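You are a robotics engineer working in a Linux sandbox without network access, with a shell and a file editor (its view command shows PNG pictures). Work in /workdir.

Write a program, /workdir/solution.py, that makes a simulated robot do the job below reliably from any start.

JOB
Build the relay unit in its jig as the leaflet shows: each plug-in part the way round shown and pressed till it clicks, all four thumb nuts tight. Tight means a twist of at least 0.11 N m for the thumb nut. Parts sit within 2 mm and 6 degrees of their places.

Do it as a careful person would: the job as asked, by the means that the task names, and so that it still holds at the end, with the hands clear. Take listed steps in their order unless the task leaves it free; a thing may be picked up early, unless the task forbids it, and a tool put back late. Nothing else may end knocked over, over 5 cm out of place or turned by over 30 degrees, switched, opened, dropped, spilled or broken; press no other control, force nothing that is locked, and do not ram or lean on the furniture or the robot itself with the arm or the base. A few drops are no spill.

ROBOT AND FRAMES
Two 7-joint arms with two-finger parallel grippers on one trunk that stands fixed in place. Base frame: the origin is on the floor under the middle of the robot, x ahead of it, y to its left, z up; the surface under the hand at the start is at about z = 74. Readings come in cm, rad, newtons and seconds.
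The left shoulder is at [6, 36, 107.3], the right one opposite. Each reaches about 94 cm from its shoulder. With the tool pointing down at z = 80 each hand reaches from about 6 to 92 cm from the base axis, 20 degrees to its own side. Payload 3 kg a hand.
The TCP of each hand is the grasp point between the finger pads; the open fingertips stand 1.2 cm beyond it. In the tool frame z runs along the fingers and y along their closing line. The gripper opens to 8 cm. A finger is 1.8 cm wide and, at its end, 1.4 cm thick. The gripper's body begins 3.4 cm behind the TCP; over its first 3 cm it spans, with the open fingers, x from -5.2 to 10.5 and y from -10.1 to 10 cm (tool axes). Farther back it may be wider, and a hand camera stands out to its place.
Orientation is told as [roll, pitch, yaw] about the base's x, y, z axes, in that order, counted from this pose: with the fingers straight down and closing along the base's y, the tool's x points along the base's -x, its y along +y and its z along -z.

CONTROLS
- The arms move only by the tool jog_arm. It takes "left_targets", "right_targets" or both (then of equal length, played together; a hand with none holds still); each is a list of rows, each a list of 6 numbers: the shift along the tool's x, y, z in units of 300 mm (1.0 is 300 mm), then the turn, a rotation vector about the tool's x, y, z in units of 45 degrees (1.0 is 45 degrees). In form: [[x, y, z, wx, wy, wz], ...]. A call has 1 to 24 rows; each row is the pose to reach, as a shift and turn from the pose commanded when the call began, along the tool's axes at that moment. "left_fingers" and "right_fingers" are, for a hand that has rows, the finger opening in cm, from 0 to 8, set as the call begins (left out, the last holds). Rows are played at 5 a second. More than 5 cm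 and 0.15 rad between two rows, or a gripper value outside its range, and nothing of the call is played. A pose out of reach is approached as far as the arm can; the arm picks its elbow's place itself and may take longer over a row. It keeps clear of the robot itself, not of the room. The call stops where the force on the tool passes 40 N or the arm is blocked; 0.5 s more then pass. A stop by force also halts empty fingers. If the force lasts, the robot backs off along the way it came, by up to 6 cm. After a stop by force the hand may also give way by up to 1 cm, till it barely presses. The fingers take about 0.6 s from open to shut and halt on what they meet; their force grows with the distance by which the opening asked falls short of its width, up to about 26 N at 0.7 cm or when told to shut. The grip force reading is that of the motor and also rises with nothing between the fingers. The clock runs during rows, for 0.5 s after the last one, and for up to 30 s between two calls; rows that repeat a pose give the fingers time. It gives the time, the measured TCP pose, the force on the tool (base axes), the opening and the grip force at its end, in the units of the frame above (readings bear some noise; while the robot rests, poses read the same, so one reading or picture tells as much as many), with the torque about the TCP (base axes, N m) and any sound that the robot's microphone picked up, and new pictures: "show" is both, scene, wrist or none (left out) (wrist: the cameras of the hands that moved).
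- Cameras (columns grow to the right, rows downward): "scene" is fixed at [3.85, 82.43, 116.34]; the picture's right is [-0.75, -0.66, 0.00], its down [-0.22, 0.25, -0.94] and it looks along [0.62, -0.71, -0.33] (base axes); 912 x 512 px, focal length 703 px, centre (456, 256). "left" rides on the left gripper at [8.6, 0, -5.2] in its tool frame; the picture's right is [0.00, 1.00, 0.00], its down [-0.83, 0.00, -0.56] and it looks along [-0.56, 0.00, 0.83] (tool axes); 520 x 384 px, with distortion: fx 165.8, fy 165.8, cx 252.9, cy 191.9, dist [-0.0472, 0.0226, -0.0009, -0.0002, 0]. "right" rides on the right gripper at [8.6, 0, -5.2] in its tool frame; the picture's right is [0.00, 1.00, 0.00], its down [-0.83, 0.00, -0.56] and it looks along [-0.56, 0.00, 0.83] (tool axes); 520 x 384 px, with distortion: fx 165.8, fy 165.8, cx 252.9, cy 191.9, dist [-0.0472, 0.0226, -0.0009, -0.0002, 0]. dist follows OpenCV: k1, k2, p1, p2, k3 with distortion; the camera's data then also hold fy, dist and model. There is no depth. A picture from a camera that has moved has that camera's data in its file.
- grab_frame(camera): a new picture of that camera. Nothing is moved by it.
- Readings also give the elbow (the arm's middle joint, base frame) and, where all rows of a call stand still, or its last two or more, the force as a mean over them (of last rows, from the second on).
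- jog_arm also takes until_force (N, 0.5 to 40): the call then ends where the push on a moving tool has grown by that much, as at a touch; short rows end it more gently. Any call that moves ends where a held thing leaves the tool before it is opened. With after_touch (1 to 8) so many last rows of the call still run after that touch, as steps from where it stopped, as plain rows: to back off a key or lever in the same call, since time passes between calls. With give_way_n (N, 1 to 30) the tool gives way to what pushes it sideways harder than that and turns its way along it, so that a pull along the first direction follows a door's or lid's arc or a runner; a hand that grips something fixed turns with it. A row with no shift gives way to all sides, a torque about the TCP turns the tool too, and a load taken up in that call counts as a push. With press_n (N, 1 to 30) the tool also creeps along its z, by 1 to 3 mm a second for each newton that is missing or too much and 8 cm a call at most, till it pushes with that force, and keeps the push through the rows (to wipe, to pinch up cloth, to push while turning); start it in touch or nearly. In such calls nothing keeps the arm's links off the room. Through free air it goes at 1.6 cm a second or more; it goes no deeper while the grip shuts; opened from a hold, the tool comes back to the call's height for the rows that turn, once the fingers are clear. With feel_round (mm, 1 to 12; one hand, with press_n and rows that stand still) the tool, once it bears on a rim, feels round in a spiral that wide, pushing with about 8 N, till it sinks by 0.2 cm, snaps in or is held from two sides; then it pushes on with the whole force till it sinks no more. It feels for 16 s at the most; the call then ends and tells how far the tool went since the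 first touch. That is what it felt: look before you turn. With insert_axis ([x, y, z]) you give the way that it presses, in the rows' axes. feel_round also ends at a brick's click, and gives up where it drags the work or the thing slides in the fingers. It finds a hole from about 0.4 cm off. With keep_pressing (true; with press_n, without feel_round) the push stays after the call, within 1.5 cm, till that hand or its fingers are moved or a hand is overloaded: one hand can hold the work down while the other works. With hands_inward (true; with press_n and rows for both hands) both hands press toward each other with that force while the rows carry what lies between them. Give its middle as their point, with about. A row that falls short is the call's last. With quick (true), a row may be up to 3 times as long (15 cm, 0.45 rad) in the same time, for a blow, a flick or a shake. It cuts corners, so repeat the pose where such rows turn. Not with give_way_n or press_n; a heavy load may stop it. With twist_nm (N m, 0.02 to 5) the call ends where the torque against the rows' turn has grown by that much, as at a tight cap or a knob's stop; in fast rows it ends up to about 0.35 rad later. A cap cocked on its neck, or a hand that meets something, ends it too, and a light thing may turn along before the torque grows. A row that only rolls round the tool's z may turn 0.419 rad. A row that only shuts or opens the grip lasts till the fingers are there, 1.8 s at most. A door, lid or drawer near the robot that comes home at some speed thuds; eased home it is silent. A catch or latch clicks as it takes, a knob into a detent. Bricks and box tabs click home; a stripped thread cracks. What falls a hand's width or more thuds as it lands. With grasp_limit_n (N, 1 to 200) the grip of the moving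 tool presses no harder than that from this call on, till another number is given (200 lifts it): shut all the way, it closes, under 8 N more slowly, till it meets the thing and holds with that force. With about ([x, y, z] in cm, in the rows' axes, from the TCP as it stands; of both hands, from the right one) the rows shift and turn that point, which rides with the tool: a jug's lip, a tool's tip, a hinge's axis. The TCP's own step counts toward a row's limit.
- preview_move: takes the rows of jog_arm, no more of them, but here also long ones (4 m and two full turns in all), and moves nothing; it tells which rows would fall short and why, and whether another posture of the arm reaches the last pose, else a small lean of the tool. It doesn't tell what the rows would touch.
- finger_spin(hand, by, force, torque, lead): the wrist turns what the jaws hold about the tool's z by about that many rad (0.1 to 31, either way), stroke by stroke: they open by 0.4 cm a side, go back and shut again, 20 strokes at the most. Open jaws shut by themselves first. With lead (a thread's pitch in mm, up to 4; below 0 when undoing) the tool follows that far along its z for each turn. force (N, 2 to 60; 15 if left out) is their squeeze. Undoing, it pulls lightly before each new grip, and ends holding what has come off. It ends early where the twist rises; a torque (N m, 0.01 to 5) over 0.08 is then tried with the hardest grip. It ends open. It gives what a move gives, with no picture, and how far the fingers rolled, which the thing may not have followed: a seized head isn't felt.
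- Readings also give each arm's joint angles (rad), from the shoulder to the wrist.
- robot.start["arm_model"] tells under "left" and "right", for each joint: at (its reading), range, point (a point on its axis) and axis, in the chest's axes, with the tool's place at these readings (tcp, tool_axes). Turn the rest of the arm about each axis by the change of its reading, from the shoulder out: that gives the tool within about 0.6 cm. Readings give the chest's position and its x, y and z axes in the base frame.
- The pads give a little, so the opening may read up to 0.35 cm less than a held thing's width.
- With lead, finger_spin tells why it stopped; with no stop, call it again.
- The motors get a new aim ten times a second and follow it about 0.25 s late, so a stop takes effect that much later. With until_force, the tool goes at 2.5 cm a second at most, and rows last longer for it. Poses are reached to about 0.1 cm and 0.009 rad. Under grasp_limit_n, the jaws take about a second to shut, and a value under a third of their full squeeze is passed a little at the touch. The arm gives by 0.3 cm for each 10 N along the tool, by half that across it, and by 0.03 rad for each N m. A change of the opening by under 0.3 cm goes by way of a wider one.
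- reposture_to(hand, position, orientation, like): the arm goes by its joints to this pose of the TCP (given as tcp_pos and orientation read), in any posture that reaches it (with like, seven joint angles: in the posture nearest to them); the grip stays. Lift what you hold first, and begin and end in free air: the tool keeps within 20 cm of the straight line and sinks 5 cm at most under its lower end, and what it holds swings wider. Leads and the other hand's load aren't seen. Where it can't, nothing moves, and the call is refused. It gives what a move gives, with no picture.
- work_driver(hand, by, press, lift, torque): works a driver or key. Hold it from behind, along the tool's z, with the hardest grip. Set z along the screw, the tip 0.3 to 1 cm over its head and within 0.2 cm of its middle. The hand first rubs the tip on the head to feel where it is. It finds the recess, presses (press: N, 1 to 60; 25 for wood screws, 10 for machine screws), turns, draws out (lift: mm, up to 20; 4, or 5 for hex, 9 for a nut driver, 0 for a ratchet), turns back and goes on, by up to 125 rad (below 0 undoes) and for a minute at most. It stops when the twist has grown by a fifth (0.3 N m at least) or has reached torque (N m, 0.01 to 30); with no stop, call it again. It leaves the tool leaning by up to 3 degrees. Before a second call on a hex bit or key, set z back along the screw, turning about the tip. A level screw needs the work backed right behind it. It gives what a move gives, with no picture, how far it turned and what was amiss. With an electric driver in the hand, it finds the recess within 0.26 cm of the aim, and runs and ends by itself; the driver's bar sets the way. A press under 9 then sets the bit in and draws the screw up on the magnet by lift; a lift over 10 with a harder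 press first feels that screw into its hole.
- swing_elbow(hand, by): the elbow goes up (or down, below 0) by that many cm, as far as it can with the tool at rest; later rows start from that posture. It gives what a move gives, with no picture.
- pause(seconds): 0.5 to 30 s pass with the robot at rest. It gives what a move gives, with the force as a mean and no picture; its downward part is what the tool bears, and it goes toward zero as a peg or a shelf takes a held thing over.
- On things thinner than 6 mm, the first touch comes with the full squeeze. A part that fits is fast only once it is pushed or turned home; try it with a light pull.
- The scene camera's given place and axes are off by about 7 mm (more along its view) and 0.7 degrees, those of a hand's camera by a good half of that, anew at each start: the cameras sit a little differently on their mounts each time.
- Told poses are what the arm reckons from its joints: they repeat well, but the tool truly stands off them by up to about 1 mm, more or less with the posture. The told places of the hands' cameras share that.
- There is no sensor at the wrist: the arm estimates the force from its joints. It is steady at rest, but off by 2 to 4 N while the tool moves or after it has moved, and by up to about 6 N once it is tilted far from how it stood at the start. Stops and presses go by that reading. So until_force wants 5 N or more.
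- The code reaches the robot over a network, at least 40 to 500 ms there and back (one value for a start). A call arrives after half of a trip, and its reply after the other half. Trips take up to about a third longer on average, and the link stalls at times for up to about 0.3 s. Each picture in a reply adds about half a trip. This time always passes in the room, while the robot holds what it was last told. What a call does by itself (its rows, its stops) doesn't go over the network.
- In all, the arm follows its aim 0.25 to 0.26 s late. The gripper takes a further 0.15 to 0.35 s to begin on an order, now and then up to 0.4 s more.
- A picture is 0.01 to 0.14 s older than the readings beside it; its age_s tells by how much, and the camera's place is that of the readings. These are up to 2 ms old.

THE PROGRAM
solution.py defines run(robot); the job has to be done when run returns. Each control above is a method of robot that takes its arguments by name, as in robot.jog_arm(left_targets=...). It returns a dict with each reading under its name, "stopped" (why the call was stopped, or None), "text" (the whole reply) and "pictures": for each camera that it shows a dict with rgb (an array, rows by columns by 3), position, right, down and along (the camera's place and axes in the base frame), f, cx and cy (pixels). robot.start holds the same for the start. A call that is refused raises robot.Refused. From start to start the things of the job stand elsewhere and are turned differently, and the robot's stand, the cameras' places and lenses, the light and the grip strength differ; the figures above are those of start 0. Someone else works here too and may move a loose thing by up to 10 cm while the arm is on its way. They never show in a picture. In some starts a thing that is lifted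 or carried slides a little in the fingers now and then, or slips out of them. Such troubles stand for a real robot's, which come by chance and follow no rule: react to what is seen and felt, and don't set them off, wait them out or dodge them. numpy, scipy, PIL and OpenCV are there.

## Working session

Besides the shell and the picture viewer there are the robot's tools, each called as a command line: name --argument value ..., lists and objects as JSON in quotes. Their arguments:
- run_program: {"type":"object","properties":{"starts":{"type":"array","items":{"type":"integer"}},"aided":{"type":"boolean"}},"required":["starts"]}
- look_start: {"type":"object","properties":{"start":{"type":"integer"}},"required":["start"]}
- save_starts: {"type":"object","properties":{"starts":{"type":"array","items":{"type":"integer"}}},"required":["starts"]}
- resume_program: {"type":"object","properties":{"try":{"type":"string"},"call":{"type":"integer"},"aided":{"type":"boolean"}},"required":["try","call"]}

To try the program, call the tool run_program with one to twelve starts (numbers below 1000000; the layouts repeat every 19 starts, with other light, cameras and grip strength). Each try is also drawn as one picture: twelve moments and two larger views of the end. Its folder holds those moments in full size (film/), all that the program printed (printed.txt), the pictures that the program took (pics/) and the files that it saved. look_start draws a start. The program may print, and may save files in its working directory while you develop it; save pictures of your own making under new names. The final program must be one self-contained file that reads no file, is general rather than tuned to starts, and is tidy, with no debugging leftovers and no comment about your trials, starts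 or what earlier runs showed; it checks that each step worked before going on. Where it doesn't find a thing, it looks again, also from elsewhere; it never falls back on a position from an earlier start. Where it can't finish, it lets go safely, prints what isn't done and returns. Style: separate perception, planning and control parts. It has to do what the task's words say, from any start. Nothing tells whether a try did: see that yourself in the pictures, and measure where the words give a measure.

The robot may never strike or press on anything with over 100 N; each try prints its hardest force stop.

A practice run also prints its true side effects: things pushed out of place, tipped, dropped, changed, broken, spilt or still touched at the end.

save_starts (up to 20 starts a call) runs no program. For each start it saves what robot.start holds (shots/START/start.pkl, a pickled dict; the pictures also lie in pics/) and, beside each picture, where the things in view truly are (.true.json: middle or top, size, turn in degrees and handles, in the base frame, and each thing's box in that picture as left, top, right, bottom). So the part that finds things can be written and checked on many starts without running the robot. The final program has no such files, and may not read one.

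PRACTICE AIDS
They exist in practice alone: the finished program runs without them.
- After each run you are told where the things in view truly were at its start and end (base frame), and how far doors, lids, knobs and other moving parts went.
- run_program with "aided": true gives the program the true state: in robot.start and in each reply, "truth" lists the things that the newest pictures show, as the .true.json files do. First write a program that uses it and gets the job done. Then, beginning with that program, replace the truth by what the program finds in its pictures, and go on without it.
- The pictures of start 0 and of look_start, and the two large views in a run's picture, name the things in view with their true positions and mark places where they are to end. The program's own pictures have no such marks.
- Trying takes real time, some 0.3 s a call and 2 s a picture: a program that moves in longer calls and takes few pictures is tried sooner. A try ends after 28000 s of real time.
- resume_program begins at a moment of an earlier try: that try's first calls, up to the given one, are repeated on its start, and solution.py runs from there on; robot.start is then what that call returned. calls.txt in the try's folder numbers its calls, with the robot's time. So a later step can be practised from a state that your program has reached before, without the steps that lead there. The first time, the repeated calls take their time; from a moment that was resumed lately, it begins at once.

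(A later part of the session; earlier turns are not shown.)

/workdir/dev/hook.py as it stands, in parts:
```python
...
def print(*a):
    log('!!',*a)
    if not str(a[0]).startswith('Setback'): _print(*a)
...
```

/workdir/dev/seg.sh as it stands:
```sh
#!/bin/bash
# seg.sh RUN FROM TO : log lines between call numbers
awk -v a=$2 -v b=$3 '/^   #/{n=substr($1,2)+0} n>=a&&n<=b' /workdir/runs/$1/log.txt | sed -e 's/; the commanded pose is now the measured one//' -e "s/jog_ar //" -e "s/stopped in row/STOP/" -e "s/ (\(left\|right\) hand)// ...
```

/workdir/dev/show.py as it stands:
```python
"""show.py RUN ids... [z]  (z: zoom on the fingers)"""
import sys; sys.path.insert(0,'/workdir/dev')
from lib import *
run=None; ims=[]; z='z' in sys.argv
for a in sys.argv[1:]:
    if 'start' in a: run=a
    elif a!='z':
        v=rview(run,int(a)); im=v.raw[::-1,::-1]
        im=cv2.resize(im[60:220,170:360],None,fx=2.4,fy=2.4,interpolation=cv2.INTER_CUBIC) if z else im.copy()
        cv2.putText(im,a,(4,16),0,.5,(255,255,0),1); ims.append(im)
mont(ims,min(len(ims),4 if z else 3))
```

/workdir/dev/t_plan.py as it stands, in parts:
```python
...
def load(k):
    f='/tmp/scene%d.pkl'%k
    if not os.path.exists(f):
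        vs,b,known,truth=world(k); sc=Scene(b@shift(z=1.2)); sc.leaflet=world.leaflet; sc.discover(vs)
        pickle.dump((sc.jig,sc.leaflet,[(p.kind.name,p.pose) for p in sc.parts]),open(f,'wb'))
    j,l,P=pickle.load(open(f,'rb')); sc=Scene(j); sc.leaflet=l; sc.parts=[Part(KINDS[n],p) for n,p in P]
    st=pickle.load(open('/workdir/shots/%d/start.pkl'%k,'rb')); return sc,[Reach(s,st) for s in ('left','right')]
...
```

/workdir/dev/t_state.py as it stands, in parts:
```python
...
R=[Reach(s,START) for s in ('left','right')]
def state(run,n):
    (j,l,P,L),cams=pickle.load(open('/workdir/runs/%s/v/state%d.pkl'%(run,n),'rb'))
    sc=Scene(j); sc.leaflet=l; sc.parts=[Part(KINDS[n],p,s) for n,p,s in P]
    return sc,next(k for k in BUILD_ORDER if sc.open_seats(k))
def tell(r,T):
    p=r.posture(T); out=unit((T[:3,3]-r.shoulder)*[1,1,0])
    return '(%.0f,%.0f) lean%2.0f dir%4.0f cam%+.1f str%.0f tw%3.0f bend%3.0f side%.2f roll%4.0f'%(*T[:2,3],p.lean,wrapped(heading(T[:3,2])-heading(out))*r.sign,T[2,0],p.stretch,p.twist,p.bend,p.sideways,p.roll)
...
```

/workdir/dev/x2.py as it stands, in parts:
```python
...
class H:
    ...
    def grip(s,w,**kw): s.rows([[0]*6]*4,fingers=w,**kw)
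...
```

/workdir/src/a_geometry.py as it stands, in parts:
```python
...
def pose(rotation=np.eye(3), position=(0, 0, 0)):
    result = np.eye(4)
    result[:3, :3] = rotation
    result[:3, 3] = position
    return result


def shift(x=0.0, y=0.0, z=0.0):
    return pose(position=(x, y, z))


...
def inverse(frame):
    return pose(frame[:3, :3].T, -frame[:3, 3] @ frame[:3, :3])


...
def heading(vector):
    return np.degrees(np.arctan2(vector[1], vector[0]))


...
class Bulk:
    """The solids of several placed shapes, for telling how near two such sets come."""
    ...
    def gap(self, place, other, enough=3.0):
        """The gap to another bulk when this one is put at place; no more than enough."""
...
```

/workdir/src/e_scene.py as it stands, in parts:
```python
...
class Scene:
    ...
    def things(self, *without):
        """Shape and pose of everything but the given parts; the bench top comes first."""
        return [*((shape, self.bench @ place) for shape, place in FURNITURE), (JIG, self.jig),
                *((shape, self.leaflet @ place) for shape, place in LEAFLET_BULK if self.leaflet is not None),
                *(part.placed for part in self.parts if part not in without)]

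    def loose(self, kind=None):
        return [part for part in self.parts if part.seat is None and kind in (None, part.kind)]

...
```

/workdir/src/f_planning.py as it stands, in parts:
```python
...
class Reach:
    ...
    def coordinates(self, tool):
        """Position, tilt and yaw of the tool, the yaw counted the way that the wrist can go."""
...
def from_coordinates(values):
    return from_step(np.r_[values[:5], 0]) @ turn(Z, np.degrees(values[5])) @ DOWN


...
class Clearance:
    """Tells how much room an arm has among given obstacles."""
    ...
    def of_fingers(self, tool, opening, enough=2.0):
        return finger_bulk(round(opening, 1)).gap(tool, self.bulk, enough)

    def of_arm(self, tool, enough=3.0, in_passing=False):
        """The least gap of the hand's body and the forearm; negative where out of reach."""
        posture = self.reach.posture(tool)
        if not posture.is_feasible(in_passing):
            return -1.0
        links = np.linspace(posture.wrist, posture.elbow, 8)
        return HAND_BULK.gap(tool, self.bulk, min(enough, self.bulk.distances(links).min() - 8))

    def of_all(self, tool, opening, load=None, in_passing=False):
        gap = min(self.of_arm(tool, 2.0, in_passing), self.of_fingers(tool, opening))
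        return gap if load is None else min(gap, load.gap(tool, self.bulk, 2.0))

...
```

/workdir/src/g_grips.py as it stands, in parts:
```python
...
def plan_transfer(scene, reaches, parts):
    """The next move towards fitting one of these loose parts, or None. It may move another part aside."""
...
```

```bash
cd /workdir && cat src/d_finding.py
```

```text
LIKELY, CERTAIN = 0.5, 0.72


def plan_view(view, frame, width, depth, cell):
    """The picture as seen from above on a frame's x-y plane, and where it has anything to show."""
    x, y = np.meshgrid(spread(width / 2, cell), spread(depth / 2, cell))
    points = carry(frame, np.stack([x, y, 0 * x], -1))
    pixels = view.project(points)
    return view.sample(pixels), view.contains(pixels), points


def mat_gains(view, bench, others, otherwise=None):
    """Gains that give the bench mat its true colour, if enough of it shows."""
    x, y = np.meshgrid(np.arange(MAT_LEFT + 2, MAT_RIGHT - 2), np.arange(BENCH_FRONT, BENCH_BACK - 2))
    points = carry(bench, np.c_[x.ravel(), y.ravel(), np.zeros(x.size)])
    points = points[length(points - view.eye) < 15 + 1.2 * (view.eye[2] - bench[2, 3])]
    points = points[view.sees(points, others, margin=15)]
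    if len(points) < 40:
        return otherwise
    return np.float32(MAT_COLOUR / np.median(view.sample(view.project(points)[None])[0] / view.gains, 0))


def find_jig(views, table):
    """The jig is a bright plate in a dark frame; its studs tell the front from the back."""
    cell, guesses = 0.5, []
    grid = np.stack([*np.meshgrid(spread(13, cell), spread(13, cell)), np.zeros((52, 52))], -1)
    for view in views:
        rgb, _, points = plan_view(view, shift(62, 0, table + BASE_HEIGHT), 90, 110, cell)
        brightness = np.log(rgb.min(2) + 15)
        for yaw in range(-180, 0, 6):
            x, y, _ = np.moveaxis(abs(carry(turn(Z, -yaw), grid)), 2, 0)
            plate = (x < 8.7) & (y < 5.7)
            bars = [(x < 6.3) & (abs(y - 6.7) < 0.5), (y < 3.8) & (abs(x - 9.7) < 0.5)]
            rim = plate & ((x > 7) | (y > 4))
            means = [cv2.filter2D(brightness, -1, np.float32(mask / mask.sum()))
                     for mask in (plate, rim, *bars)]
            score = np.minimum(*means[:2]) - np.maximum(*means[2:])
            best = np.unravel_index(score.argmax(), score.shape)
            guesses.append((score[best], shift(*points[best] - [cell / 2, cell / 2, 0]) @ turn(Z, yaw)))
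    guesses.sort(key=lambda guess: -guess[0])
    level = stiffness_of([2, 2, 0.2], [0.2, 0.2, 10])
    return max((fit_pose([view], JIG, guess @ turn(Z, flip), (6, 4, 3, 2, 1.5), level)
                for _, guess in guesses[:3] for flip in (0, 180) for view in views),
               key=lambda fit: fit.support)


class Ballot:
    """Lets several pictures vote on the colour of each point in a box, leaving known things out."""

    def __init__(self, views, known, frame, low, high):
        axes = [np.arange(start, end, 0.4) for start, end in zip(low, high)]
        self.grid = np.float32(carry(frame, np.stack(np.meshgrid(*axes, indexing='ij'), -1)))
        points, self.voters = self.grid.reshape(-1, 3), []
        for view in views:
            coarse = np.stack(np.meshgrid(*(np.arange(0.5, size, 2) for size in view.size)), -1)
            free, codes = (each.reshape(coarse.shape[:2]) for each in view.trace(view.rays(coarse), known))
            pixels, ranges = view.project(points), length(points - view.eye)
            column, row = np.int16(np.clip(np.rint(pixels), 0, view.size - 1)).T
            seen = view.contains(pixels) & (ndimage.minimum_filter(free, 2)[row // 2, column // 2] > ranges - 0.6)
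            weights = np.float32(20 / np.maximum(ranges[seen], 20))
            self.voters.append((view, codes, seen, row[seen], column[seen], weights))

    def shares(self, colour):
        groups = [('orange', 'yellow', 'brass'), ('black', 'dark'), (colour,)]
        akin = [COLOURS.index(each) for each in ('motley', *next(group for group in groups if colour in group))]
        total, weight = np.zeros(self.grid[..., 0].size), np.full(self.grid[..., 0].size, 0.7)
        for view, codes, seen, row, column, weights in self.voters:
            alike = np.float32(view.likeness[..., COLOURS.index(colour)])[row, column]
            accounted = ndimage.maximum_filter(np.isin(codes, akin), 3)[row // 2, column // 2]
            counts = weights * (1 - accounted * ramp(alike, 0, 0.3))
            total[seen] += alike * counts
            weight[seen] += counts
        return (total / weight).reshape(self.grid.shape[:3])

    def spots(self, colour):
        """The middles of the small volumes that all pictures show in a colour, the clearest first."""
        share = self.shares(colour)
        contrast = ndimage.gaussian_filter(share, 0.7) - 0.7 * ndimage.uniform_filter(share, (15, 15, 1))
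        while contrast.max() > 0.12:
            peak = np.unravel_index(contrast.argmax(), contrast.shape)
            around = tuple(slice(max(index - 12, 0), index + 13) for index in peak[:2])
            excess = np.maximum(share[around] - 0.65 * share[peak], 0)
            blobs, _ = ndimage.label(excess > 0)
            excess *= blobs == blobs[peak[0] - around[0].start, peak[1] - around[1].start, peak[2]]
            spot = np.average(self.grid[around].reshape(-1, 3), 0, excess.ravel())
            for centre in (spot, self.grid[peak]):
                contrast[length(self.grid[:, :, 0, :2] - centre[:2]) < 1.7] = 0
            yield spot


class Patches:
    """The pixels round a spot in several pictures, for judging poses of a shape by colour."""

    def __init__(self, views, centre, radius, others):
        self.patches = []
        for view in views:
            distance = length(centre - view.eye)
            ball = view.project(centre + radius * unit(np.array(list(itertools.product((-1, 0, 1), repeat=3)))))
            low, high = np.maximum(ball.min(0), 0), np.minimum(ball.max(0), view.size)
            stride = max(1, int(np.sqrt(abs(np.prod(high - low)) / 900)))
            pixels = np.stack(np.meshgrid(*(np.arange(int(a), b, stride) for a, b in zip(low, high))), -1)
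            pixels = pixels[view.contains(pixels)].astype(int)
            if len(pixels):
                rays = view.rays(pixels)
                ranges, codes = view.trace(rays, others)
                alike = np.float32(view.likeness[pixels[:, 1], pixels[:, 0]])
                rival = np.maximum(alike[np.arange(len(codes)), codes], 0.5)
                area = (stride * distance / view.focal[0]) ** 2
                self.patches.append((view.eye, rays, ranges, (alike - 0.5 * (0.4 + rival)[:, None]) * area, area))

    def judge(self, shape, place, support=0.0):
        """A sighting whose gain is the area (square cm) that speaks for the pose less that against it."""
        gain = whole = 0.0
        for eye, rays, ranges, gains, area in self.patches:
            eye, rays = carry(inverse(place), eye), rays @ place[:3, :3]
            reach, solids = shape.cast(eye, rays)
            shown = np.flatnonzero(reach < np.minimum(ranges + 0.5, 1e3))
            codes = colour_codes(shape)[solids[shown]]
            if BLACK in codes:
                is_lit = shape.normals(eye + rays[shown] * reach[shown, None], solids[shown]) @ place[2, :3] > 0.7
                codes[is_lit & (codes == BLACK)] = DARK
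            telling = codes < COLOURS.index('hole')
            gain += gains[shown[telling], codes[telling]].sum()
            whole += area * telling.sum()
        return Sighting(place, gain, whole, support)


def best_views(views, point, others, count):
    """The nearest views that see a point, from directions that differ."""
    probes = point + 0.5 * np.vstack([np.eye(3), -X, -Y])
    merits = {view: view.sees(probes, others, 8).mean() / length(point - view.eye) ** 2 for view in views}
    chosen = []
    while len(chosen) < count and merits and max(merits.values()) > 0:
        chosen.append(max(merits, key=merits.get))
        del merits[chosen[-1]]
        for view in merits:
            merits[view] *= min(1, 0.3 + length(unit(view.eye - point) - unit(chosen[-1].eye - point)))
    return chosen


def height_under(point, others):
    """The height of the first surface under a point."""
    return point[2] - min(shape.cast(carry(inverse(place), point), -place[None, 2, :3])[0][0]
                          for shape, place in others)


def resting_turns(kind):
    """The ways that a part can lie on a level surface: a list for each side, upright first."""
    sides = [turn(X, 0), turn(X, 90), turn(X, 180), turn(Y, 90), turn(X, -90), turn(Y, -90)]
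    count = 1 if kind.is_plate else 3 - (0 in kind.symmetries) if kind.is_round else 6 - 2 * len(kind.symmetries)
    return [[turn(Z, yaw) @ side for yaw in range(0, 1 if kind.is_round and abs(side[2, 2]) > 0.5 else 360, 15)]
            for side in sides[:count]]


def mark_contrast(views, kind, place, others):
    """How much lighter the marks on a part's top are than their places after a half turn."""
    total, weight = 0.0, 1e-9
    for view in views if kind.marks else ():
        points = np.stack([carry(place @ turn(Z, spin), kind.marks) for spin in (0, 180)])
        seen = view.sees(points[0] + 0.1 * Z, others) & view.sees(points[1] + 0.1 * Z, others)
        lightness = np.log(view.sample(view.project(points)).min(2) + 10)
        towards = view.eye - points[0, 0]
        trust = ramp(unit(towards) @ place[:3, 2], 0.25, 0.7) / length(towards) ** 2
        total, weight = total + trust * (lightness[0] - lightness[1])[seen].sum(), weight + trust * seen.sum()
    return total / weight


def half_turns(kind, place):
    """The poses that differ from one by a half turn of the part's body."""
    body = kind.shape.solids[0].centre * [0, 0, 1]
    axes = [2] if kind.is_plate else [axis for axis in range(3) if axis not in kind.symmetries]
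    return [place @ turn_about(body, np.eye(3)[axis], 180) for axis in (axes[:1] if kind.symmetries else axes)]


def look_alikes(kind, place):
    """The poses in which a part fills about the same box."""
    size = kind.shape.high - kind.shape.low
    rotations = [] if kind.is_round else Rotation.create_group('O').as_matrix()
    return [place @ shift(*kind.shape.middle) @ pose(rotation) @ shift(*-kind.shape.middle)
            for rotation in rotations if np.allclose(abs(rotation @ size), size, atol=0.2)]


@dataclass(eq=False)
class Sighting:
    """A part's pose, how well the pictures' colours and edges bear it out, and how well it rests."""
    pose: np.ndarray
    gain: float
    area: float
    support: float = 0.0
    footing: float = 1.0

    @property
    def quality(self):
        return (self.support + 2 * min(self.gain / max(self.area, 1) - 0.15, 0)) * self.footing ** 0.35

    @property
    def merit(self):
        return max(self.gain, 0) * (0.1 + self.support) * self.footing * (1.15 if lean(self.pose) < 30 else 1)


def can_bear(solid):
    """Whether a solid stops a part: pins pass through holes, and motley boxes only mark room to keep out of."""
    return solid.half[:2].max() > 0.3 and solid.colour != 'motley'


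def footing(bulk, place, ground):
    """How credible a pose is: 1 where it rests on the ground, less where afloat or sunk into it."""
    if ground.distances(carry(place, [(bulk.low + bulk.high) / 2])).min() < 0.05:
        return 0.0
    if all(bulk.gap(shift(*0.2 * (Z + aside)) @ place, ground, 0.1) < -0.03 for aside in (0, X, -X, Y, -Y)):
        return 0.4
    return 0.75 if bulk.gap(place, ground, 0.4) > 0.25 else 1.0


def strongest(sightings, count):
    return sorted(sightings, key=lambda each: -each.gain)[:count]


def likeliest(*sightings):
    """The sighting with most merit; the first one wins a near tie."""
    return max(sightings, key=lambda each: each.merit * (1.05 if each is sightings[0] else 1))


def climb(patches, shape, guess):
    """Slides and turns a guess on the level while that makes its colours fit better."""
    best, size = patches.judge(shape, guess), 1.0
    while size > 0.3:
        middle = carry(best.pose, shape.middle)
        moves = [move for step in (-size, size)
                 for move in (shift(x=0.45 * step), shift(y=0.45 * step), turn_about(middle, Z, 8 * step))]
        better = max([best, *(patches.judge(shape, move @ best.pose) for move in moves)], key=lambda each: each.gain)
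        best, size = better, size * (0.5 if better is best else 0.9)
    return best


def settle(views, kind, guess, others):
    """Refines the pose of a resting part, and lays it level where the pictures allow that."""
    loose = stiffness_of([1, 1, 0.3], [10, 10, 20], guess[:3, :3].T)
    free = fit_pose(views, kind.shape, guess, (8, 6, 4, 2.5, 1.5) if kind.is_plate else (5, 3, 2, 1.5), loose, others)
    level = levelled(free.pose, kind.shape.middle)
    if free.support < 0.4 or separation(level, free.pose)[1] > (1.2 if kind.is_plate else 13):
        return free
    gap = carry(level, kind.shape.corners)[:, 2].min() - height_under(carry(level, kind.shape.middle), others)
    level[2, 3] -= gap if abs(gap) < 0.25 else 0
    firm = stiffness_of([1, 1, 0.06], [0.2, 0.2, 20], level[:3, :3].T)
    fit = fit_pose(views, kind.shape, level, (3, 2, 1.5), firm, others)
    return fit if fit.support > free.support - 0.07 else free


def nearest_twin(kind, place, reference):
    """Of the poses in which a symmetric part looks the same, the one nearest to the reference."""
    twins = [place, *(place @ turn_about(kind.shape.middle, np.eye(3)[axis], 180) for axis in kind.symmetries)]
    if kind.is_round:
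        twins = [twin @ turn(Z, heading(reference[:3, 1] @ twin[:3, :3]) - 90) for twin in twins]
    return min(twins, key=lambda twin: separation(twin, reference)[1])


def usual_twin(kind, place):
    """The twin of a pose that is nearest to upright and, if it leans, leans towards its own x."""
    return nearest_twin(kind, place, turn(Z, heading(place[:3, 2] + 1e-6 * X)) @ turn(Y, min(lean(place), 90)))


def recognise(views, kind, spot, anchor, others, hints=()):
    """The likeliest pose of a part that has its anchor point at about the spot."""
    shape, views = kind.shape, best_views(views, spot, others, 4)
    patches = Patches(views, spot, length(shape.corners - anchor).max() + 0.8, others)
    level, bulk = height_under(spot + 0.2 * Z, others), Bulk([(shape, shift())])
    ground = Bulk(others, can_bear)

    def rested(rotation):
        guess = shift(*spot) @ rotation @ shift(*-anchor)
        gap = carry(guess, bulk.points)[:, 2].min() - level
        return patches.judge(shape, shift(z=-min(gap, 0) if kind.is_plate else -gap) @ guess)

    def refined(guess):
        fit = settle(views, kind, guess, others)
        contrast = mark_contrast(views, kind, fit.pose, others)
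        place, support = fit.pose @ turn(Z, 180 * (contrast < 0)), fit.support + 0.1 * ramp(abs(contrast), 0.4, 0.9)
        return replace(patches.judge(shape, place, support), footing=footing(bulk, place, ground))

    guesses = [climb(patches, shape, max(map(rested, side), key=lambda each: each.gain).pose)
               for side in resting_turns(kind)]
    best = likeliest(*map(refined, hints),
                     *(refined(each.pose) if each.gain > -0.05 * each.area else each for each in guesses))
    if 0.25 < best.quality < 0.8 and not kind.is_plate:
        propped = [rested(turn(turn(Z, bearing)[:3, 0], angle) @ pose(each.pose[:3, :3]))
                   for each in strongest(guesses, 3) for bearing in range(0, 360, 45) for angle in (22, 45)]
        best = likeliest(best, *(refined(climb(patches, shape, each.pose).pose) for each in strongest(propped, 3)))
    if best.merit > 0:
        best = likeliest(best, *map(refined, half_turns(kind, best.pose)))
    if 0 < best.quality < 0.9 and not kind.is_plate:
        best = likeliest(best, *map(refined, look_alikes(kind, best.pose)))
    return replace(best, pose=usual_twin(kind, best.pose))


def find_parts(views, ballot, kind, count, known):
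    """Sightings of up to count parts of a kind, besides the known things."""
    sightings = []
    for telltale in (kind.shape.solids[index] for index in kind.telltales):
        taken = Bulk(known)
        spots = (spot for spot in ballot.spots(telltale.colour) if taken.distances(spot[None]).min() > 0.05)
        for spot in itertools.islice(spots, count + 6):
            if sum(each.quality > CERTAIN for each in sightings) >= count:
                break
            sighting = recognise(views, kind, spot, telltale.centre, known)
            middle = carry(sighting.pose, kind.shape.middle)
            if sighting.quality > LIKELY and taken.distances(middle[None]).min() > 0.2:
                same = [each for each in sightings if length(carry(each.pose, kind.shape.middle) - middle) < 1.1]
                sightings = [*(each for each in sightings if each not in same),
                             max([sighting, *same], key=lambda each: each.quality)]
    return sorted(sightings, key=lambda each: -each.quality)[:count]


def find_leaflet(views, bench, others):
    """The middle of the foot of the leaflet, which stands somewhere behind the jig."""
    upright = stiffness_of([5, 5, 0.1], [0.1, 0.1, 10], (bench @ LEAFLET_TILT)[:3, :3].T)
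    fits = [fit_pose(views, LEAFLET, bench @ shift(x, y) @ LEAFLET_TILT, (12, 8, 4, 2), upright, others)
            for x in range(-5, 20, 4) for y in (14, 17, 20)]
    return max(fits, key=lambda fit: fit.support).pose @ inverse(LEAFLET_TILT)


def fit_in_hand(view, kind, held, others):
    """Where a held part sits in the tool frame. It may have slid down between the pads."""
    place = view.tool @ held
    patches = Patches([view], carry(place, kind.shape.middle) - 0.6 * Z, kind.shape.radius + 1, others)

    def fitted(slide, play):
        between_pads = stiffness_of([0.05, 0.08, play], [0.5, 0.6, 0.5], held[:3, :3].T)
        fit = fit_pose([view], kind.shape, shift(z=-slide) @ place, (4, 2.5, 1.5, 1.5), between_pads, others)
        return patches.judge(kind.shape, fit.pose, fit.support)

    def evidence(sighting):
        return sighting.support + (0 if kind.is_plate else sighting.gain / max(sighting.area, 0.5))

    firm = fitted(0, 0.1)
    slid = max((fitted(slide, 0.3) for slide in np.arange(-0.3, 1.3, 0.3)), key=evidence)
    best = slid if evidence(slid) > evidence(firm) + 0.1 else firm
    return Fit(inverse(view.tool) @ best.pose, best.support)
```

```bash
cd /workdir && cat dev/t_state.py dev/t_plan.py dev/ed.py; cat dev/t_chain.py | head -70
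```

```text
"""t_state.py RUN:call ... : re-plans from a saved state"""
import sys; sys.path.insert(0,'/workdir/dev')
from lib import *
START=pickle.load(open('/workdir/shots/0/start.pkl','rb'))
R=[Reach(s,START) for s in ('left','right')]
def state(run,n):
    (j,l,P,L),cams=pickle.load(open('/workdir/runs/%s/v/state%d.pkl'%(run,n),'rb'))
    sc=Scene(j); sc.leaflet=l; sc.parts=[Part(KINDS[n],p,s) for n,p,s in P]
    return sc,next(k for k in BUILD_ORDER if sc.open_seats(k))
def tell(r,T):
    p=r.posture(T); out=unit((T[:3,3]-r.shoulder)*[1,1,0])
    return '(%.0f,%.0f) lean%2.0f dir%4.0f cam%+.1f str%.0f tw%3.0f bend%3.0f side%.2f roll%4.0f'%(*T[:2,3],p.lean,wrapped(heading(T[:3,2])-heading(out))*r.sign,T[2,0],p.stretch,p.twist,p.bend,p.sideways,p.roll)
if __name__=='__main__':
    for a in sys.argv[1:]:
        run,n=a.split(':'); sc,kind=state(run,int(n)); t=plan_transfer(sc,R,sc.loose(kind)); r=R[t.side=='right']
        print(a[4:],t.side[0],tell(r,t.part.pose@t.grip.tool),'->',tell(r,t.goal@t.grip.tool),flush=True)
import sys; sys.path.insert(0,'/workdir/dev')
from lib import *
def load(k):
    f='/tmp/scene%d.pkl'%k
    if not os.path.exists(f):
        vs,b,known,truth=world(k); sc=Scene(b@shift(z=1.2)); sc.leaflet=world.leaflet; sc.discover(vs)
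        pickle.dump((sc.jig,sc.leaflet,[(p.kind.name,p.pose) for p in sc.parts]),open(f,'wb'))
    j,l,P=pickle.load(open(f,'rb')); sc=Scene(j); sc.leaflet=l; sc.parts=[Part(KINDS[n],p) for n,p in P]
    st=pickle.load(open('/workdir/shots/%d/start.pkl'%k,'rb')); return sc,[Reach(s,st) for s in ('left','right')]
if __name__=='__main__':
  for k in map(int,sys.argv[1:]):
    sc,R=load(k); out=[]; t00=time.time()
    for kind in BUILD_ORDER:
        n=0
        while sc.open_seats(kind) and n<8:
            n+=1; t0=time.time(); t=plan_transfer(sc,R,sc.loose(kind)) if sc.loose(kind) else None
            if t is None: out.append('NONE:%s%s %.0fs'%(kind.name,[(p.middle.round(1),round(lean(p.pose))) for p in sc.loose(kind)],time.time()-t0)); break
            a,c=(180-lean(q@t.grip.tool) for q in (t.part.pose,t.goal))
            if t.cost>6 or not t.seat or c>5 or time.time()-t0>6: out.append('%s%s:%s c%.1f(%.1f) %d/%d %.0fs'%('' if t.seat else '*',t.part.kind.name.split()[-1],t.side[0],t.cost,t.grip.cost,round(a),round(c),time.time()-t0))
            t.part.pose=t.goal if t.seat or lean(t.goal)>40 else shift(*t.goal[:2,3],74)@turn(Z,heading(t.goal[:,0])); t.part.seat=t.seat
    print(k,len(sc.parts),'%.0fs'%(time.time()-t00),' | '.join(out),flush=True)
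def sub(f,*pairs):
    f=f if '/' in f else __import__('glob').glob('/workdir/src/'+f+'_*.py')[0]
    s=open(f).read()
    for a,b in zip(pairs[::2],pairs[1::2]):
        assert s.count(a)==1,(f,a,s.count(a)); s=s.replace(a,b)
    open(f,'w').write(s)
"""usage: t_chain.py SEED [kindword] : each kind x side dropped at a random free place; prints chain of plans"""
import sys; sys.path.insert(0,'/workdir/dev')
from t_plan import *
def chain(sc,R,kind,most=10):
    out=[]; n0=len(sc.fitted(kind))
    for n in range(most):
        t0=time.time(); t=plan_transfer(sc,R,sc.loose(kind))
        if t is None: out.append('NONE %.0fs'%(time.time()-t0)); break
        a,c=(180-lean(q@t.grip.tool) for q in (t.part.pose,t.goal))
        out.append('%s%s%s c%.1f d%.2f %d/%d%s %.0fs'%('' if t.part.kind is kind else t.part.kind.name+':','S' if t.seat else 'L%d'%round(lean(t.goal)),t.side[0],t.cost,t.grip.depth,round(a),round(c),'' if t.grip.is_square else 'R',time.time()-t0))
        k=t.part.kind
        t.part.pose=t.goal if t.seat else usual_twin(k,shift(*carry(t.goal,k.shape.middle)[:2],sc.bench[2,3])@on_level(k,levelled(t.goal))); t.part.seat=t.seat
        if len(sc.fitted(kind))>n0: break
    else: out.append('ENDLESS')
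    return ' | '.join(out)
def prepared(k,kind):
    sc,R=load(k)
    for each in BUILD_ORDER:
        for p,s in list(zip(sc.loose(each),each.seats))[:len(each.seats)-(each is kind)]: p.seat,p.pose=s,sc.jig@shift(*s)
        if each is kind: return sc,R,sc.loose(kind)[0]
if __name__=='__main__':
    rng=np.random.default_rng(int(sys.argv[1]))
    for kind in BUILD_ORDER:
        if kind.is_plate or kind.name=='red fuse' or sys.argv[2:] and not any(w in kind.name for w in sys.argv[2:]): continue
        for side in resting_turns(kind):
            k=rng.choice([0,1,2,3,4,5,6,8,9,11,12,13,14,15,17]); sc,R,p=prepared(k,kind)
            B=Bulk(sc.things(p)[1:]); b=Bulk([(kind.shape,shift())])
            while True:
                x,y=rng.uniform(-30,30),rng.uniform(-28,6)
                p.pose=usual_twin(kind,sc.bench@shift(x,y)@on_level(kind,turn(Z,rng.uniform(0,360))@side[0]))
                if b.gap(p.pose,B)>0.05: break
            print('%2d %-9s up%s (%.0f,%.0f) gap%.1f:'%(k,kind.name.split()[-1],np.int8(upward_axis(p.pose)),x,y,b.gap(p.pose,B,9)),chain(sc,R,kind),flush=True)
```

```bash
cd /workdir && cp -r src backup/src_2100 && cat > /tmp/t1.py <<'E'
import sys; sys.path.insert(0,'/workdir/dev')
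from t_state import *
sc,kind=state('019_start31',113)
p=sc.loose(kind)[0]
print('bench',sc.bench[:3,3].round(1),heading(sc.bench[:,0]))
print('board in bench',(inverse(sc.bench)@p.pose)[:3,3].round(1),heading((inverse(sc.bench)@p.pose)[:,0]))
print('leaflet in bench',(inverse(sc.bench)@sc.leaflet)[:3,3].round(1),heading((inverse(sc.bench)@sc.leaflet)[:,0]))
t=plan_transfer(sc,R,sc.loose(kind)); r=R[t.side=='right']
print(t.side,tell(r,t.part.pose@t.grip.tool),'->',tell(r,t.goal@t.grip.tool),t.seat,t.cost)
E
python3 /tmp/t1.py; ls runs/019_start31 | head; bash dev/seg.sh 019_start31 105 140 150 | head -60
```

```text
bench [60.3 -6.  74.1] -89.96557115640302
board in bench [-16.7  27.2   0. ] 115.45652943821518
leaflet in bench [13.1 16.6  0.1] 1.2774726757483
left (87,11) lean36 dir -48 cam+0.6 str71 tw 41 bend 42 side0.46 roll 148 -> (33,24) lean36 dir 175 cam+0.6 str36 tw  3 bend 49 side0.04 roll  44 None 5.679948973822824
calls.txt
film
film.png
log.txt
pics
printed.txt
solution.py
v
 #105 t185 swing_ l 0 {by: 20} [87.25 11.14 83.92] F [3.0 -3.0 -1.1] Mz -0.27 w 2.37 44.4 left hand out of reach approached as far as the arm can: row
 #106 t186 l 1 {left_fingers: 0.0} [87.25 11.14 83.92] F [3.1 -3.7 -1.0] Mz -0.27 w 2.37 45.4 
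 #108 t188 l 9 [87.25 11.19 79.44] F [3.5 -0.9 -1.0] Mz -0.25 w 2.37 45.2 
 inhand v27 s0.72 [-0.01 -0. -0.02 0.19 0.18 0.03] origin moved [ 0. -0.01 -0.01]
 #110 t190 l 3 [87.2 11.17 77.54] F [1.6 -2.0 -0.6] Mz -0.13 w 2.37 45.2 
 #111 t192 l 9 {until_force: 5} [87.31 11.2 76.92] F [3.7 -2.4 0.6] Mz -0.19 w 2.37 45.2 STOP 9: the force on the tool changed by as much as was asked
 #112 t194 l 1 {left_fingers: 2.82} [87.26 11.16 76.93] F [0.6 -1.9 0.1] Mz -0.14 w 2.86 0.0 
 #113 t196 l 6 [86.44 12.9 79.49] F [3.9 -1.2 2.1] Mz -0.5 w 2.86 0.1 
!! Setback: the left hand finds no free way.
== main board after call 113 t 196 real 317
 PLAN left main board [87.55 10.68 75.42] lean 0 -> (STAGE array([32.33 23.99]) 0) cost 6.6 depth 0.90 w 2.36 tilts [36 36] 2s
 #115 t203 l 24 {left_fingers: 3.76} [82.93 9.11 84.31] F [2.1 -1.6 -0.3] Mz -0.16 w 3.77 0.1 
 #116 t205 l 8 {left_fingers: 3.76} [82.11 8.11 84.23] F [3.6 -3.3 1.9] Mz -0.25 w 3.77 0.0 
 #119 t208 l 8 {left_fingers: 3.76} [86.5 12.95 79.56] F [3.7 -1.6 0.9] Mz -0.35 w 3.77 0.1 
 confirm v [28 29] q0.67 s0.67 [-0.15 -0.09 0.02 0.09 -0.01 -0.15] [87.45 10.54 75.44] lean 0 mark 0.00
 #122 t211 l 8 {left_fingers: 3.76} [82.1 8.17 84.32] F [3.0 -0.7 1.8] Mz -0.52 w 3.77 0.0 
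 #125 t213 l 7 {left_fingers: 3.76} [79.99 12.49 85.79] F [2.4 -2.7 2.0] Mz -0.1 w 3.77 0.0 
 #128 t215 l 7 {left_fingers: 3.76} [86.91 11.99 89.49] F [3.0 -1.7 0.9] Mz -0.18 w 3.77 0.0 
 #131 t218 l 9 {left_fingers: 3.76} [86.51 12.95 79.53] F [1.0 -2.1 -0.8] Mz -0.17 w 3.77 0.0 
 confirm v [30 31 32 33] q0.72 s0.72 [-0.14 -0.06 0.02 -0.07 0.01 -0.25] [87.45 10.57 75.44] lean 0 mark 0.00
 #133 t221 l 2 {left_fingers: 3.76} [86.69 12.08 78.39] F [3.3 -1.8 0.3] Mz -0.15 w 3.77 0.1 
 #134 t222 l 5 {until_force: 8} [87.08 11.27 77.25] F [1.9 -1.7 2.4] Mz 0.0 w 3.77 0.0 
 #135 t224 l 1 {left_fingers: 0.0} [87.09 11.29 77.26] F [3.8 -0.6 -0.5] Mz -0.12 w 2.34 45.2 
 #136 t225 l 5 [87.1 11.28 80.71] F [1.7 -1.1 -0.9] Mz -0.31 w 2.34 45.3 
 #137 t227 swing_ l 0 {by: 20} [87.12 11.27 80.75] F [4.1 -1.0 -0.5] Mz -0.26 w 2.34 44.7 left hand out of reach approached as far as the arm can: row
 #138 t228 l 1 {left_fingers: 0.0} [87.11 11.29 80.7] F [4.1 -1.6 -0.2] Mz -0.18 w 2.34 44.4 
 #139 t230 l 5 [87.15 11.33 84.23] F [2.5 -2.3 -0.5] Mz -0.24 w 2.34 44.8 
 #140 t230 swing_ l 0 {by: 20} [87.15 11.32 84.23] F [3.0 -2.2 0.4] Mz -0.26 w 2.34 44.9 left hand out of reach approached as far as the arm can: row 
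```

```bash
cd /workdir && python3 dev/show.py 019_start31 28 30 31 32 && echo ok; head -30 runs/019_start31/log.txt | cut -c1-170; grep -n "PLAN" runs/019_start31/log.txt | head -3 | cut -c1-200
```

```text
ok
   #1 t3 jog_ar r 13  [37.92, -58.01, 102.0] F [-0.3, 2.5, -0.8] Mz 0.12 w 8.01 0.0   
   #2 t5 jog_ar l 8  [55.97, 9.95, 106.0] F [-0.9, -1.3, -3.3] Mz -0.14 w 8.01 0.1   
   #5 t10 jog_ar l 13 {'left_fingers': 8.0} [55.33, -6.12, 87.85] F [0.3, 0.5, -1.3] Mz -0.06 w 8.01 0.0   
   #8 t15 jog_ar l 23 {'left_fingers': 8.0} [63.59, -6.82, 88.74] F [0.4, -1.4, -1.7] Mz -0.14 w 8.01 0.0   
   #11 t21 jog_ar l 24 {'left_fingers': 8.0} [64.48, -4.78, 88.75] F [0.0, -0.8, -0.6] Mz 0.02 w 8.01 0.1   
   #12 t23 jog_ar l 7 {'left_fingers': 8.0} [64.49, -4.52, 88.58] F [0.8, -0.6, -0.9] Mz -0.24 w 8.01 0.0   
   #15 t28 jog_ar l 19 {'left_fingers': 8.0} [40.43, -0.13, 92.35] F [-1.0, -0.7, -4.2] Mz -0.2 w 8.01 0.0   
   #18 t32 jog_ar l 15 {'left_fingers': 8.0} [42.0, 25.79, 92.6] F [-0.4, 1.6, -2.4] Mz -0.09 w 8.01 0.0   
   #21 t36 jog_ar l 19 {'left_fingers': 8.0} [78.45, 23.95, 92.67] F [-1.3, -0.6, -2.0] Mz 0.02 w 8.01 0.0   
   #24 t40 jog_ar l 11 {'left_fingers': 8.0} [63.4, 35.37, 92.55] F [0.0, -1.9, -1.6] Mz -0.19 w 8.01 0.1   
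   #27 t43 jog_ar l 15  [37.98, 58.01, 101.97] F [1.3, -0.7, -1.8] Mz -0.1 w 8.01 0.0   
   #29 t49 jog_ar r 22 {'right_fingers': 8.0} [55.41, -6.15, 87.91] F [0.1, 0.5, 0.3] Mz 0.08 w 8.01 0.0   
   #32 t54 jog_ar r 23 {'right_fingers': 8.0} [63.57, -5.44, 88.71] F [-0.4, 1.9, -0.8] Mz -0.13 w 8.01 0.2   
   #35 t60 jog_ar r 24 {'right_fingers': 8.0} [64.44, -7.47, 88.71] F [1.2, 3.2, -0.1] Mz 0.13 w 8.01 0.0   
   #36 t62 jog_ar r 7 {'right_fingers': 8.0} [64.5, -7.75, 88.66] F [0.0, 2.0, -1.0] Mz 0.25 w 8.01 0.1   
   #39 t66 jog_ar r 19 {'right_fingers': 8.0} [40.56, -12.4, 92.34] F [1.2, 1.2, -1.2] Mz -0.35 w 8.01 0.1   
   #42 t70 jog_ar r 15 {'right_fingers': 8.0} [42.26, -38.24, 92.63] F [-1.4, 0.9, -0.4] Mz 0.02 w 8.01 0.0   
   #45 t75 jog_ar r 19 {'right_fingers': 8.0} [78.73, -36.05, 92.54] F [0.8, 1.2, -0.3] Mz -0.11 w 8.01 0.0   
   #48 t78 jog_ar r 11 {'right_fingers': 8.0} [63.83, -47.62, 92.54] F [-0.7, 2.6, -2.2] Mz 0.1 w 8.01 0.0   
  cal [ 0.35 -0.01  0.11 -0.23 -0.11  0.14] [ 60.36  -5.98  75.31   0.03  -0.13 -89.92]
  cal [-0.03  0.14  0.5  -0.2   0.37  0.05] [ 60.34  -6.    75.22  -0.04   0.04 -90.01]
  discover [0, 1, 2, 3, 4, 5, 6, 7, 8, 9, 10, 11, 12, 13, 14] [('main board', [85.5, 17.2, 76.1], 4), ('guard cover', [36.5, -29.0, 75.1], 0), ('relay', [72.7, 8.4, 75.5]
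== main board after call 49, t 78 real 234
  PLAN left main board [85.54 17.23 76.09] lean 4 -> (0, 0) cost 5.8 depth 1.50 w 2.36 tilts [16, 20] 1s
   #51 t112 jog_ar r 15  [38.0, -57.99, 102.01] F [1.0, 1.2, -0.5] Mz -0.21 w 8.01 0.2   
   #53 t117 jog_ar l 22 {'left_fingers': 3.76} [85.64, 23.06, 84.54] F [0.2, 0.1, -0.6] Mz 0.01 w 3.82 0.0   
   #56 t119 jog_ar l 7 {'left_fingers': 3.76} [81.8, 22.07, 87.59] F [2.0, -0.2, -0.2] Mz 0.09 w 3.82 0.1   
   #59 t122 jog_ar l 7 {'left_fingers': 3.76} [87.68, 17.43, 89.86] F [2.3, 0.3, -1.0] Mz -0.02 w 3.82 0.1   
   #62 t124 jog_ar l 9 {'left_fingers': 3.76} [84.41, 16.56, 80.74] F [-0.1, 0.0, -0.2] Mz -0.07 w 3.82 0.0   
  confirm v [15, 16, 17, 18] q0.60 s0.60 [-0.01 -0.05 -0.06  0.4  -0.27  0.15] [85.54 17.17 76.03] lean 4 mark 0.00
24:  PLAN left main board [85.54 17.23 76.09] lean 4 -> (0, 0) cost 5.8 depth 1.50 w 2.36 tilts [16, 20] 1s
43:  PLAN left main board [87.45 10.63 75.49] lean 0 -> ('STAGE', array([32.33, 23.99]), 0) cost 5.7 depth 1.20 w 2.36 tilts [36, 36] 2s
73:  PLAN left main board [87.55 10.68 75.42] lean 0 -> ('STAGE', array([32.33, 23.99]), 0) cost 6.6 depth 0.90 w 2.36 tilts [36, 36] 2s
```

View /tmp/a.png

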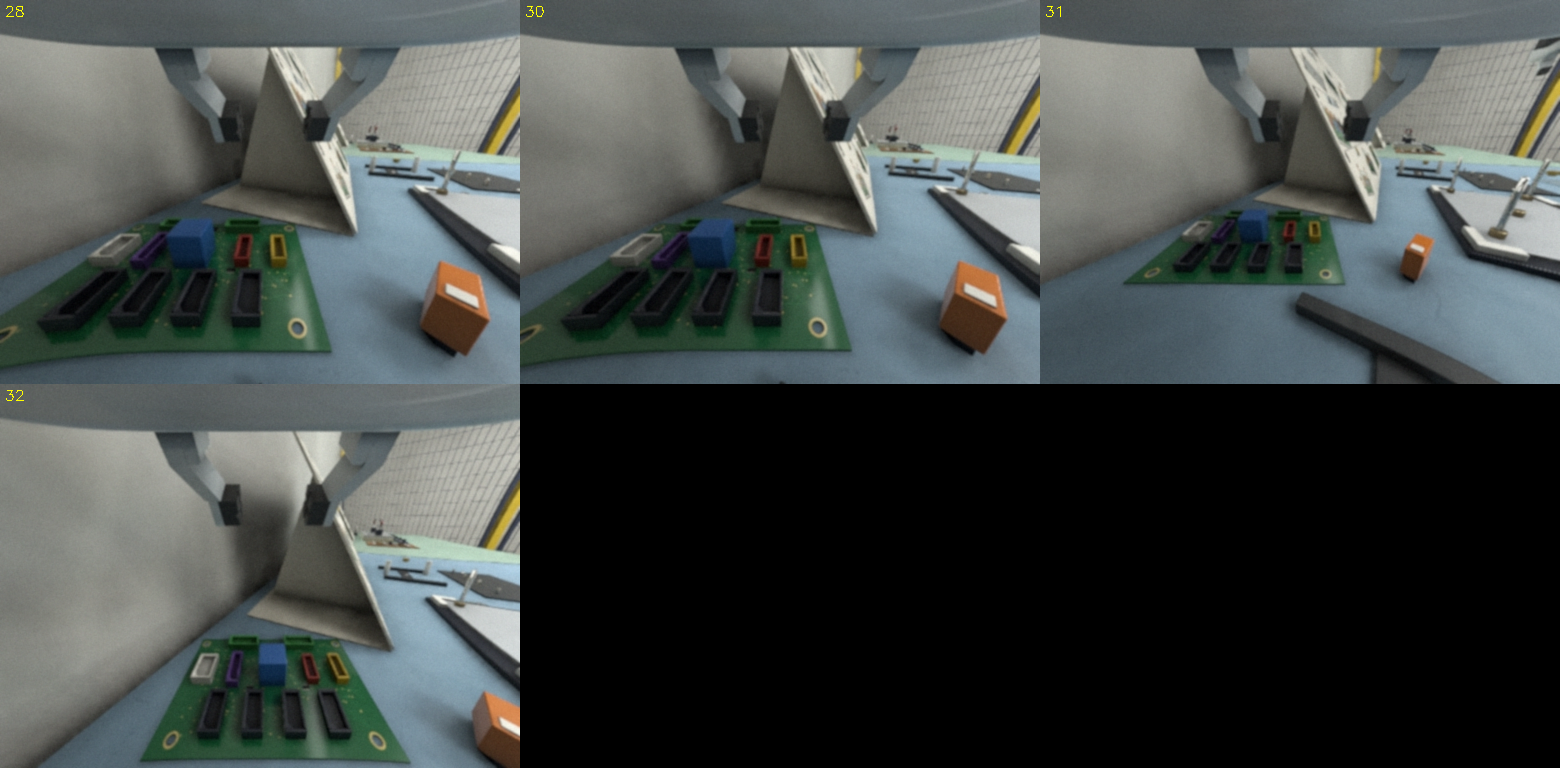

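```bash
cd /workdir && cat >> /tmp/t1.py <<'E'
cl=Clearance(r,sc.things(p)); load=Bulk([(kind.shape,inverse(t.grip.tool))])
a=p.pose@t.grip.tool
for d in [(0,0,0),(0,0,3.5),(0,0,7),(0,0,11),(-3,1,7),(-6,2,7),(-9,3,7),(-12,4,7),(0,3,4),(0,6,4),(-6,6,7),(-12,6,7)]:
    T=shift(*d)@a; print(d,'arm %.2f fing %.2f load %.2f'%(cl.of_arm(T,2,True),cl.of_fingers(T,2.4),load.gap(T,cl.bulk,2)),tell(r,T))
c0,c1=r.coordinates(a),r.coordinates(t.goal@t.grip.tool); print(c0.round(2),c1.round(2))
for s in np.linspace(0,1,11):
    c=c0+(c1-c0)*s; c[2]=88
    for up in (1,0):
        T=from_coordinates(c*[1,1,1,up,up,1]); print('%.1f'%s,up,'%.2f'%cl.of_all(T,2.4,load,True),tell(r,T),end=' || ')
    print()
E
python3 /tmp/t1.py
```

```text
bench [60.3 -6.  74.1] -89.96557115640302
board in bench [-16.7  27.2   0. ] 115.45652943821518
leaflet in bench [13.1 16.6  0.1] 1.2774726757483
left (87,11) lean36 dir -48 cam+0.6 str71 tw 41 bend 42 side0.46 roll 148 -> (33,24) lean36 dir 175 cam+0.6 str36 tw  3 bend 49 side0.04 roll  44 None 5.679948973822824
(0, 0, 0) arm 2.00 fing 1.33 load -0.13 (87,11) lean36 dir -48 cam+0.6 str71 tw 41 bend 42 side0.46 roll 148
(0, 0, 3.5) arm 2.00 fing 2.00 load 1.25 (87,11) lean36 dir -48 cam+0.6 str70 tw 41 bend 42 side0.46 roll 148
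(0, 0, 7) arm 2.00 fing 2.00 load 1.02 (87,11) lean36 dir -48 cam+0.6 str70 tw 41 bend 43 side0.46 roll 148
(0, 0, 11) arm 2.00 fing 2.00 load -0.11 (87,11) lean36 dir -48 cam+0.6 str70 tw 40 bend 45 side0.46 roll 149
(-3, 1, 7) arm 2.00 fing 2.00 load 1.00 (84,12) lean36 dir -48 cam+0.6 str67 tw 42 bend 38 side0.46 roll 146
(-6, 2, 7) arm 2.00 fing 2.00 load 2.00 (81,13) lean36 dir -48 cam+0.6 str64 tw 44 bend 34 side0.46 roll 143
(-9, 3, 7) arm 2.00 fing 2.00 load 2.00 (78,14) lean36 dir -48 cam+0.6 str61 tw 46 bend 31 side0.46 roll 141
(-12, 4, 7) arm 2.00 fing 2.00 load 2.00 (75,15) lean36 dir -48 cam+0.6 str58 tw 49 bend 29 side0.46 roll 138
(0, 3, 4) arm 2.00 fing 2.00 load 1.25 (87,14) lean36 dir -50 cam+0.6 str70 tw 42 bend 42 side0.47 roll 145
(0, 6, 4) arm 2.00 fing 2.00 load 1.25 (87,17) lean36 dir -52 cam+0.6 str69 tw 43 bend 43 side0.48 roll 141
(-6, 6, 7) arm 2.00 fing 2.00 load 2.00 (81,17) lean36 dir -51 cam+0.6 str63 tw 46 bend 36 side0.48 roll 139
(-12, 6, 7) arm 2.00 fing 2.00 load 2.00 (75,17) lean36 dir -49 cam+0.6 str58 tw 49 bend 30 side0.47 roll 135
[87.28 11.24 76.9  -0.57 -0.27  2.02] [32.87 23.68 77.03  0.31  0.54 -0.52]
0.0 1 -0.10 (87,11) lean36 dir -48 cam+0.6 str70 tw 40 bend 45 side0.46 roll 149 || 0.0 0 -1.00 (87,11) lean 0 dir  17 cam+0.0 str76 tw  0 bend 79 side0.00 roll 177 || 
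0.1 1 2.00 (82,12) lean30 dir -51 cam+0.5 str65 tw 35 bend 42 side0.40 roll 137 || 0.1 0 -1.00 (82,12) lean 0 dir  17 cam+0.0 str71 tw  0 bend 69 side0.00 roll 163 || 
0.2 1 2.00 (76,14) lean23 dir -57 cam+0.4 str61 tw 29 bend 41 side0.34 roll 126 || 0.2 0 2.00 (76,14) lean 0 dir  18 cam+0.0 str65 tw  0 bend 56 side0.00 roll 149 || 
0.3 1 2.00 (71,15) lean17 dir -67 cam+0.3 str58 tw 23 bend 42 side0.28 roll 116 || 0.3 0 2.00 (71,15) lean 0 dir  18 cam+0.0 str59 tw  0 bend 48 side0.00 roll 135 || 
0.4 1 2.00 (66,16) lean13 dir -86 cam+0.2 str54 tw 18 bend 44 side0.22 roll 105 || 0.4 0 2.00 (66,16) lean 0 dir  18 cam+0.0 str54 tw  0 bend 42 side0.00 roll 121 || 
0.5 1 2.00 (60,17) lean11 dir-118 cam+0.2 str50 tw 13 bend 46 side0.16 roll  95 || 0.5 0 2.00 (60,17) lean 0 dir  19 cam+0.0 str48 tw  0 bend 37 side0.00 roll 107 || 
0.6 1 2.00 (55,19) lean13 dir-150 cam+0.2 str47 tw  8 bend 49 side0.10 roll  86 || 0.6 0 2.00 (55,19) lean 0 dir  20 cam+0.0 str43 tw  0 bend 33 side0.00 roll  93 || 
0.7 1 2.00 (49,20) lean17 dir-169 cam+0.3 str44 tw  4 bend 53 side0.05 roll  75 || 0.7 0 2.00 (49,20) lean 0 dir  20 cam+0.0 str37 tw  0 bend 30 side0.00 roll  79 || 
0.8 1 2.00 (44,21) lean23 dir-178 cam+0.4 str41 tw  1 bend 57 side0.01 roll  65 || 0.8 0 2.00 (44,21) lean 0 dir  21 cam+0.0 str32 tw  0 bend 27 side0.00 roll  65 || 
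0.9 1 2.00 (38,22) lean30 dir 177 cam+0.5 str38 tw  2 bend 62 side0.02 roll  54 || 0.9 0 2.00 (38,22) lean 0 dir  23 cam+0.0 str26 tw  0 bend 25 side0.00 roll  52 || 
1.0 1 2.00 (33,24) lean36 dir 175 cam+0.6 str35 tw  3 bend 66 side0.04 roll  43 || 1.0 0 2.00 (33,24) lean 0 dir  25 cam+0.0 str21 tw  0 bend 26 side0.00 roll  40 || 
```

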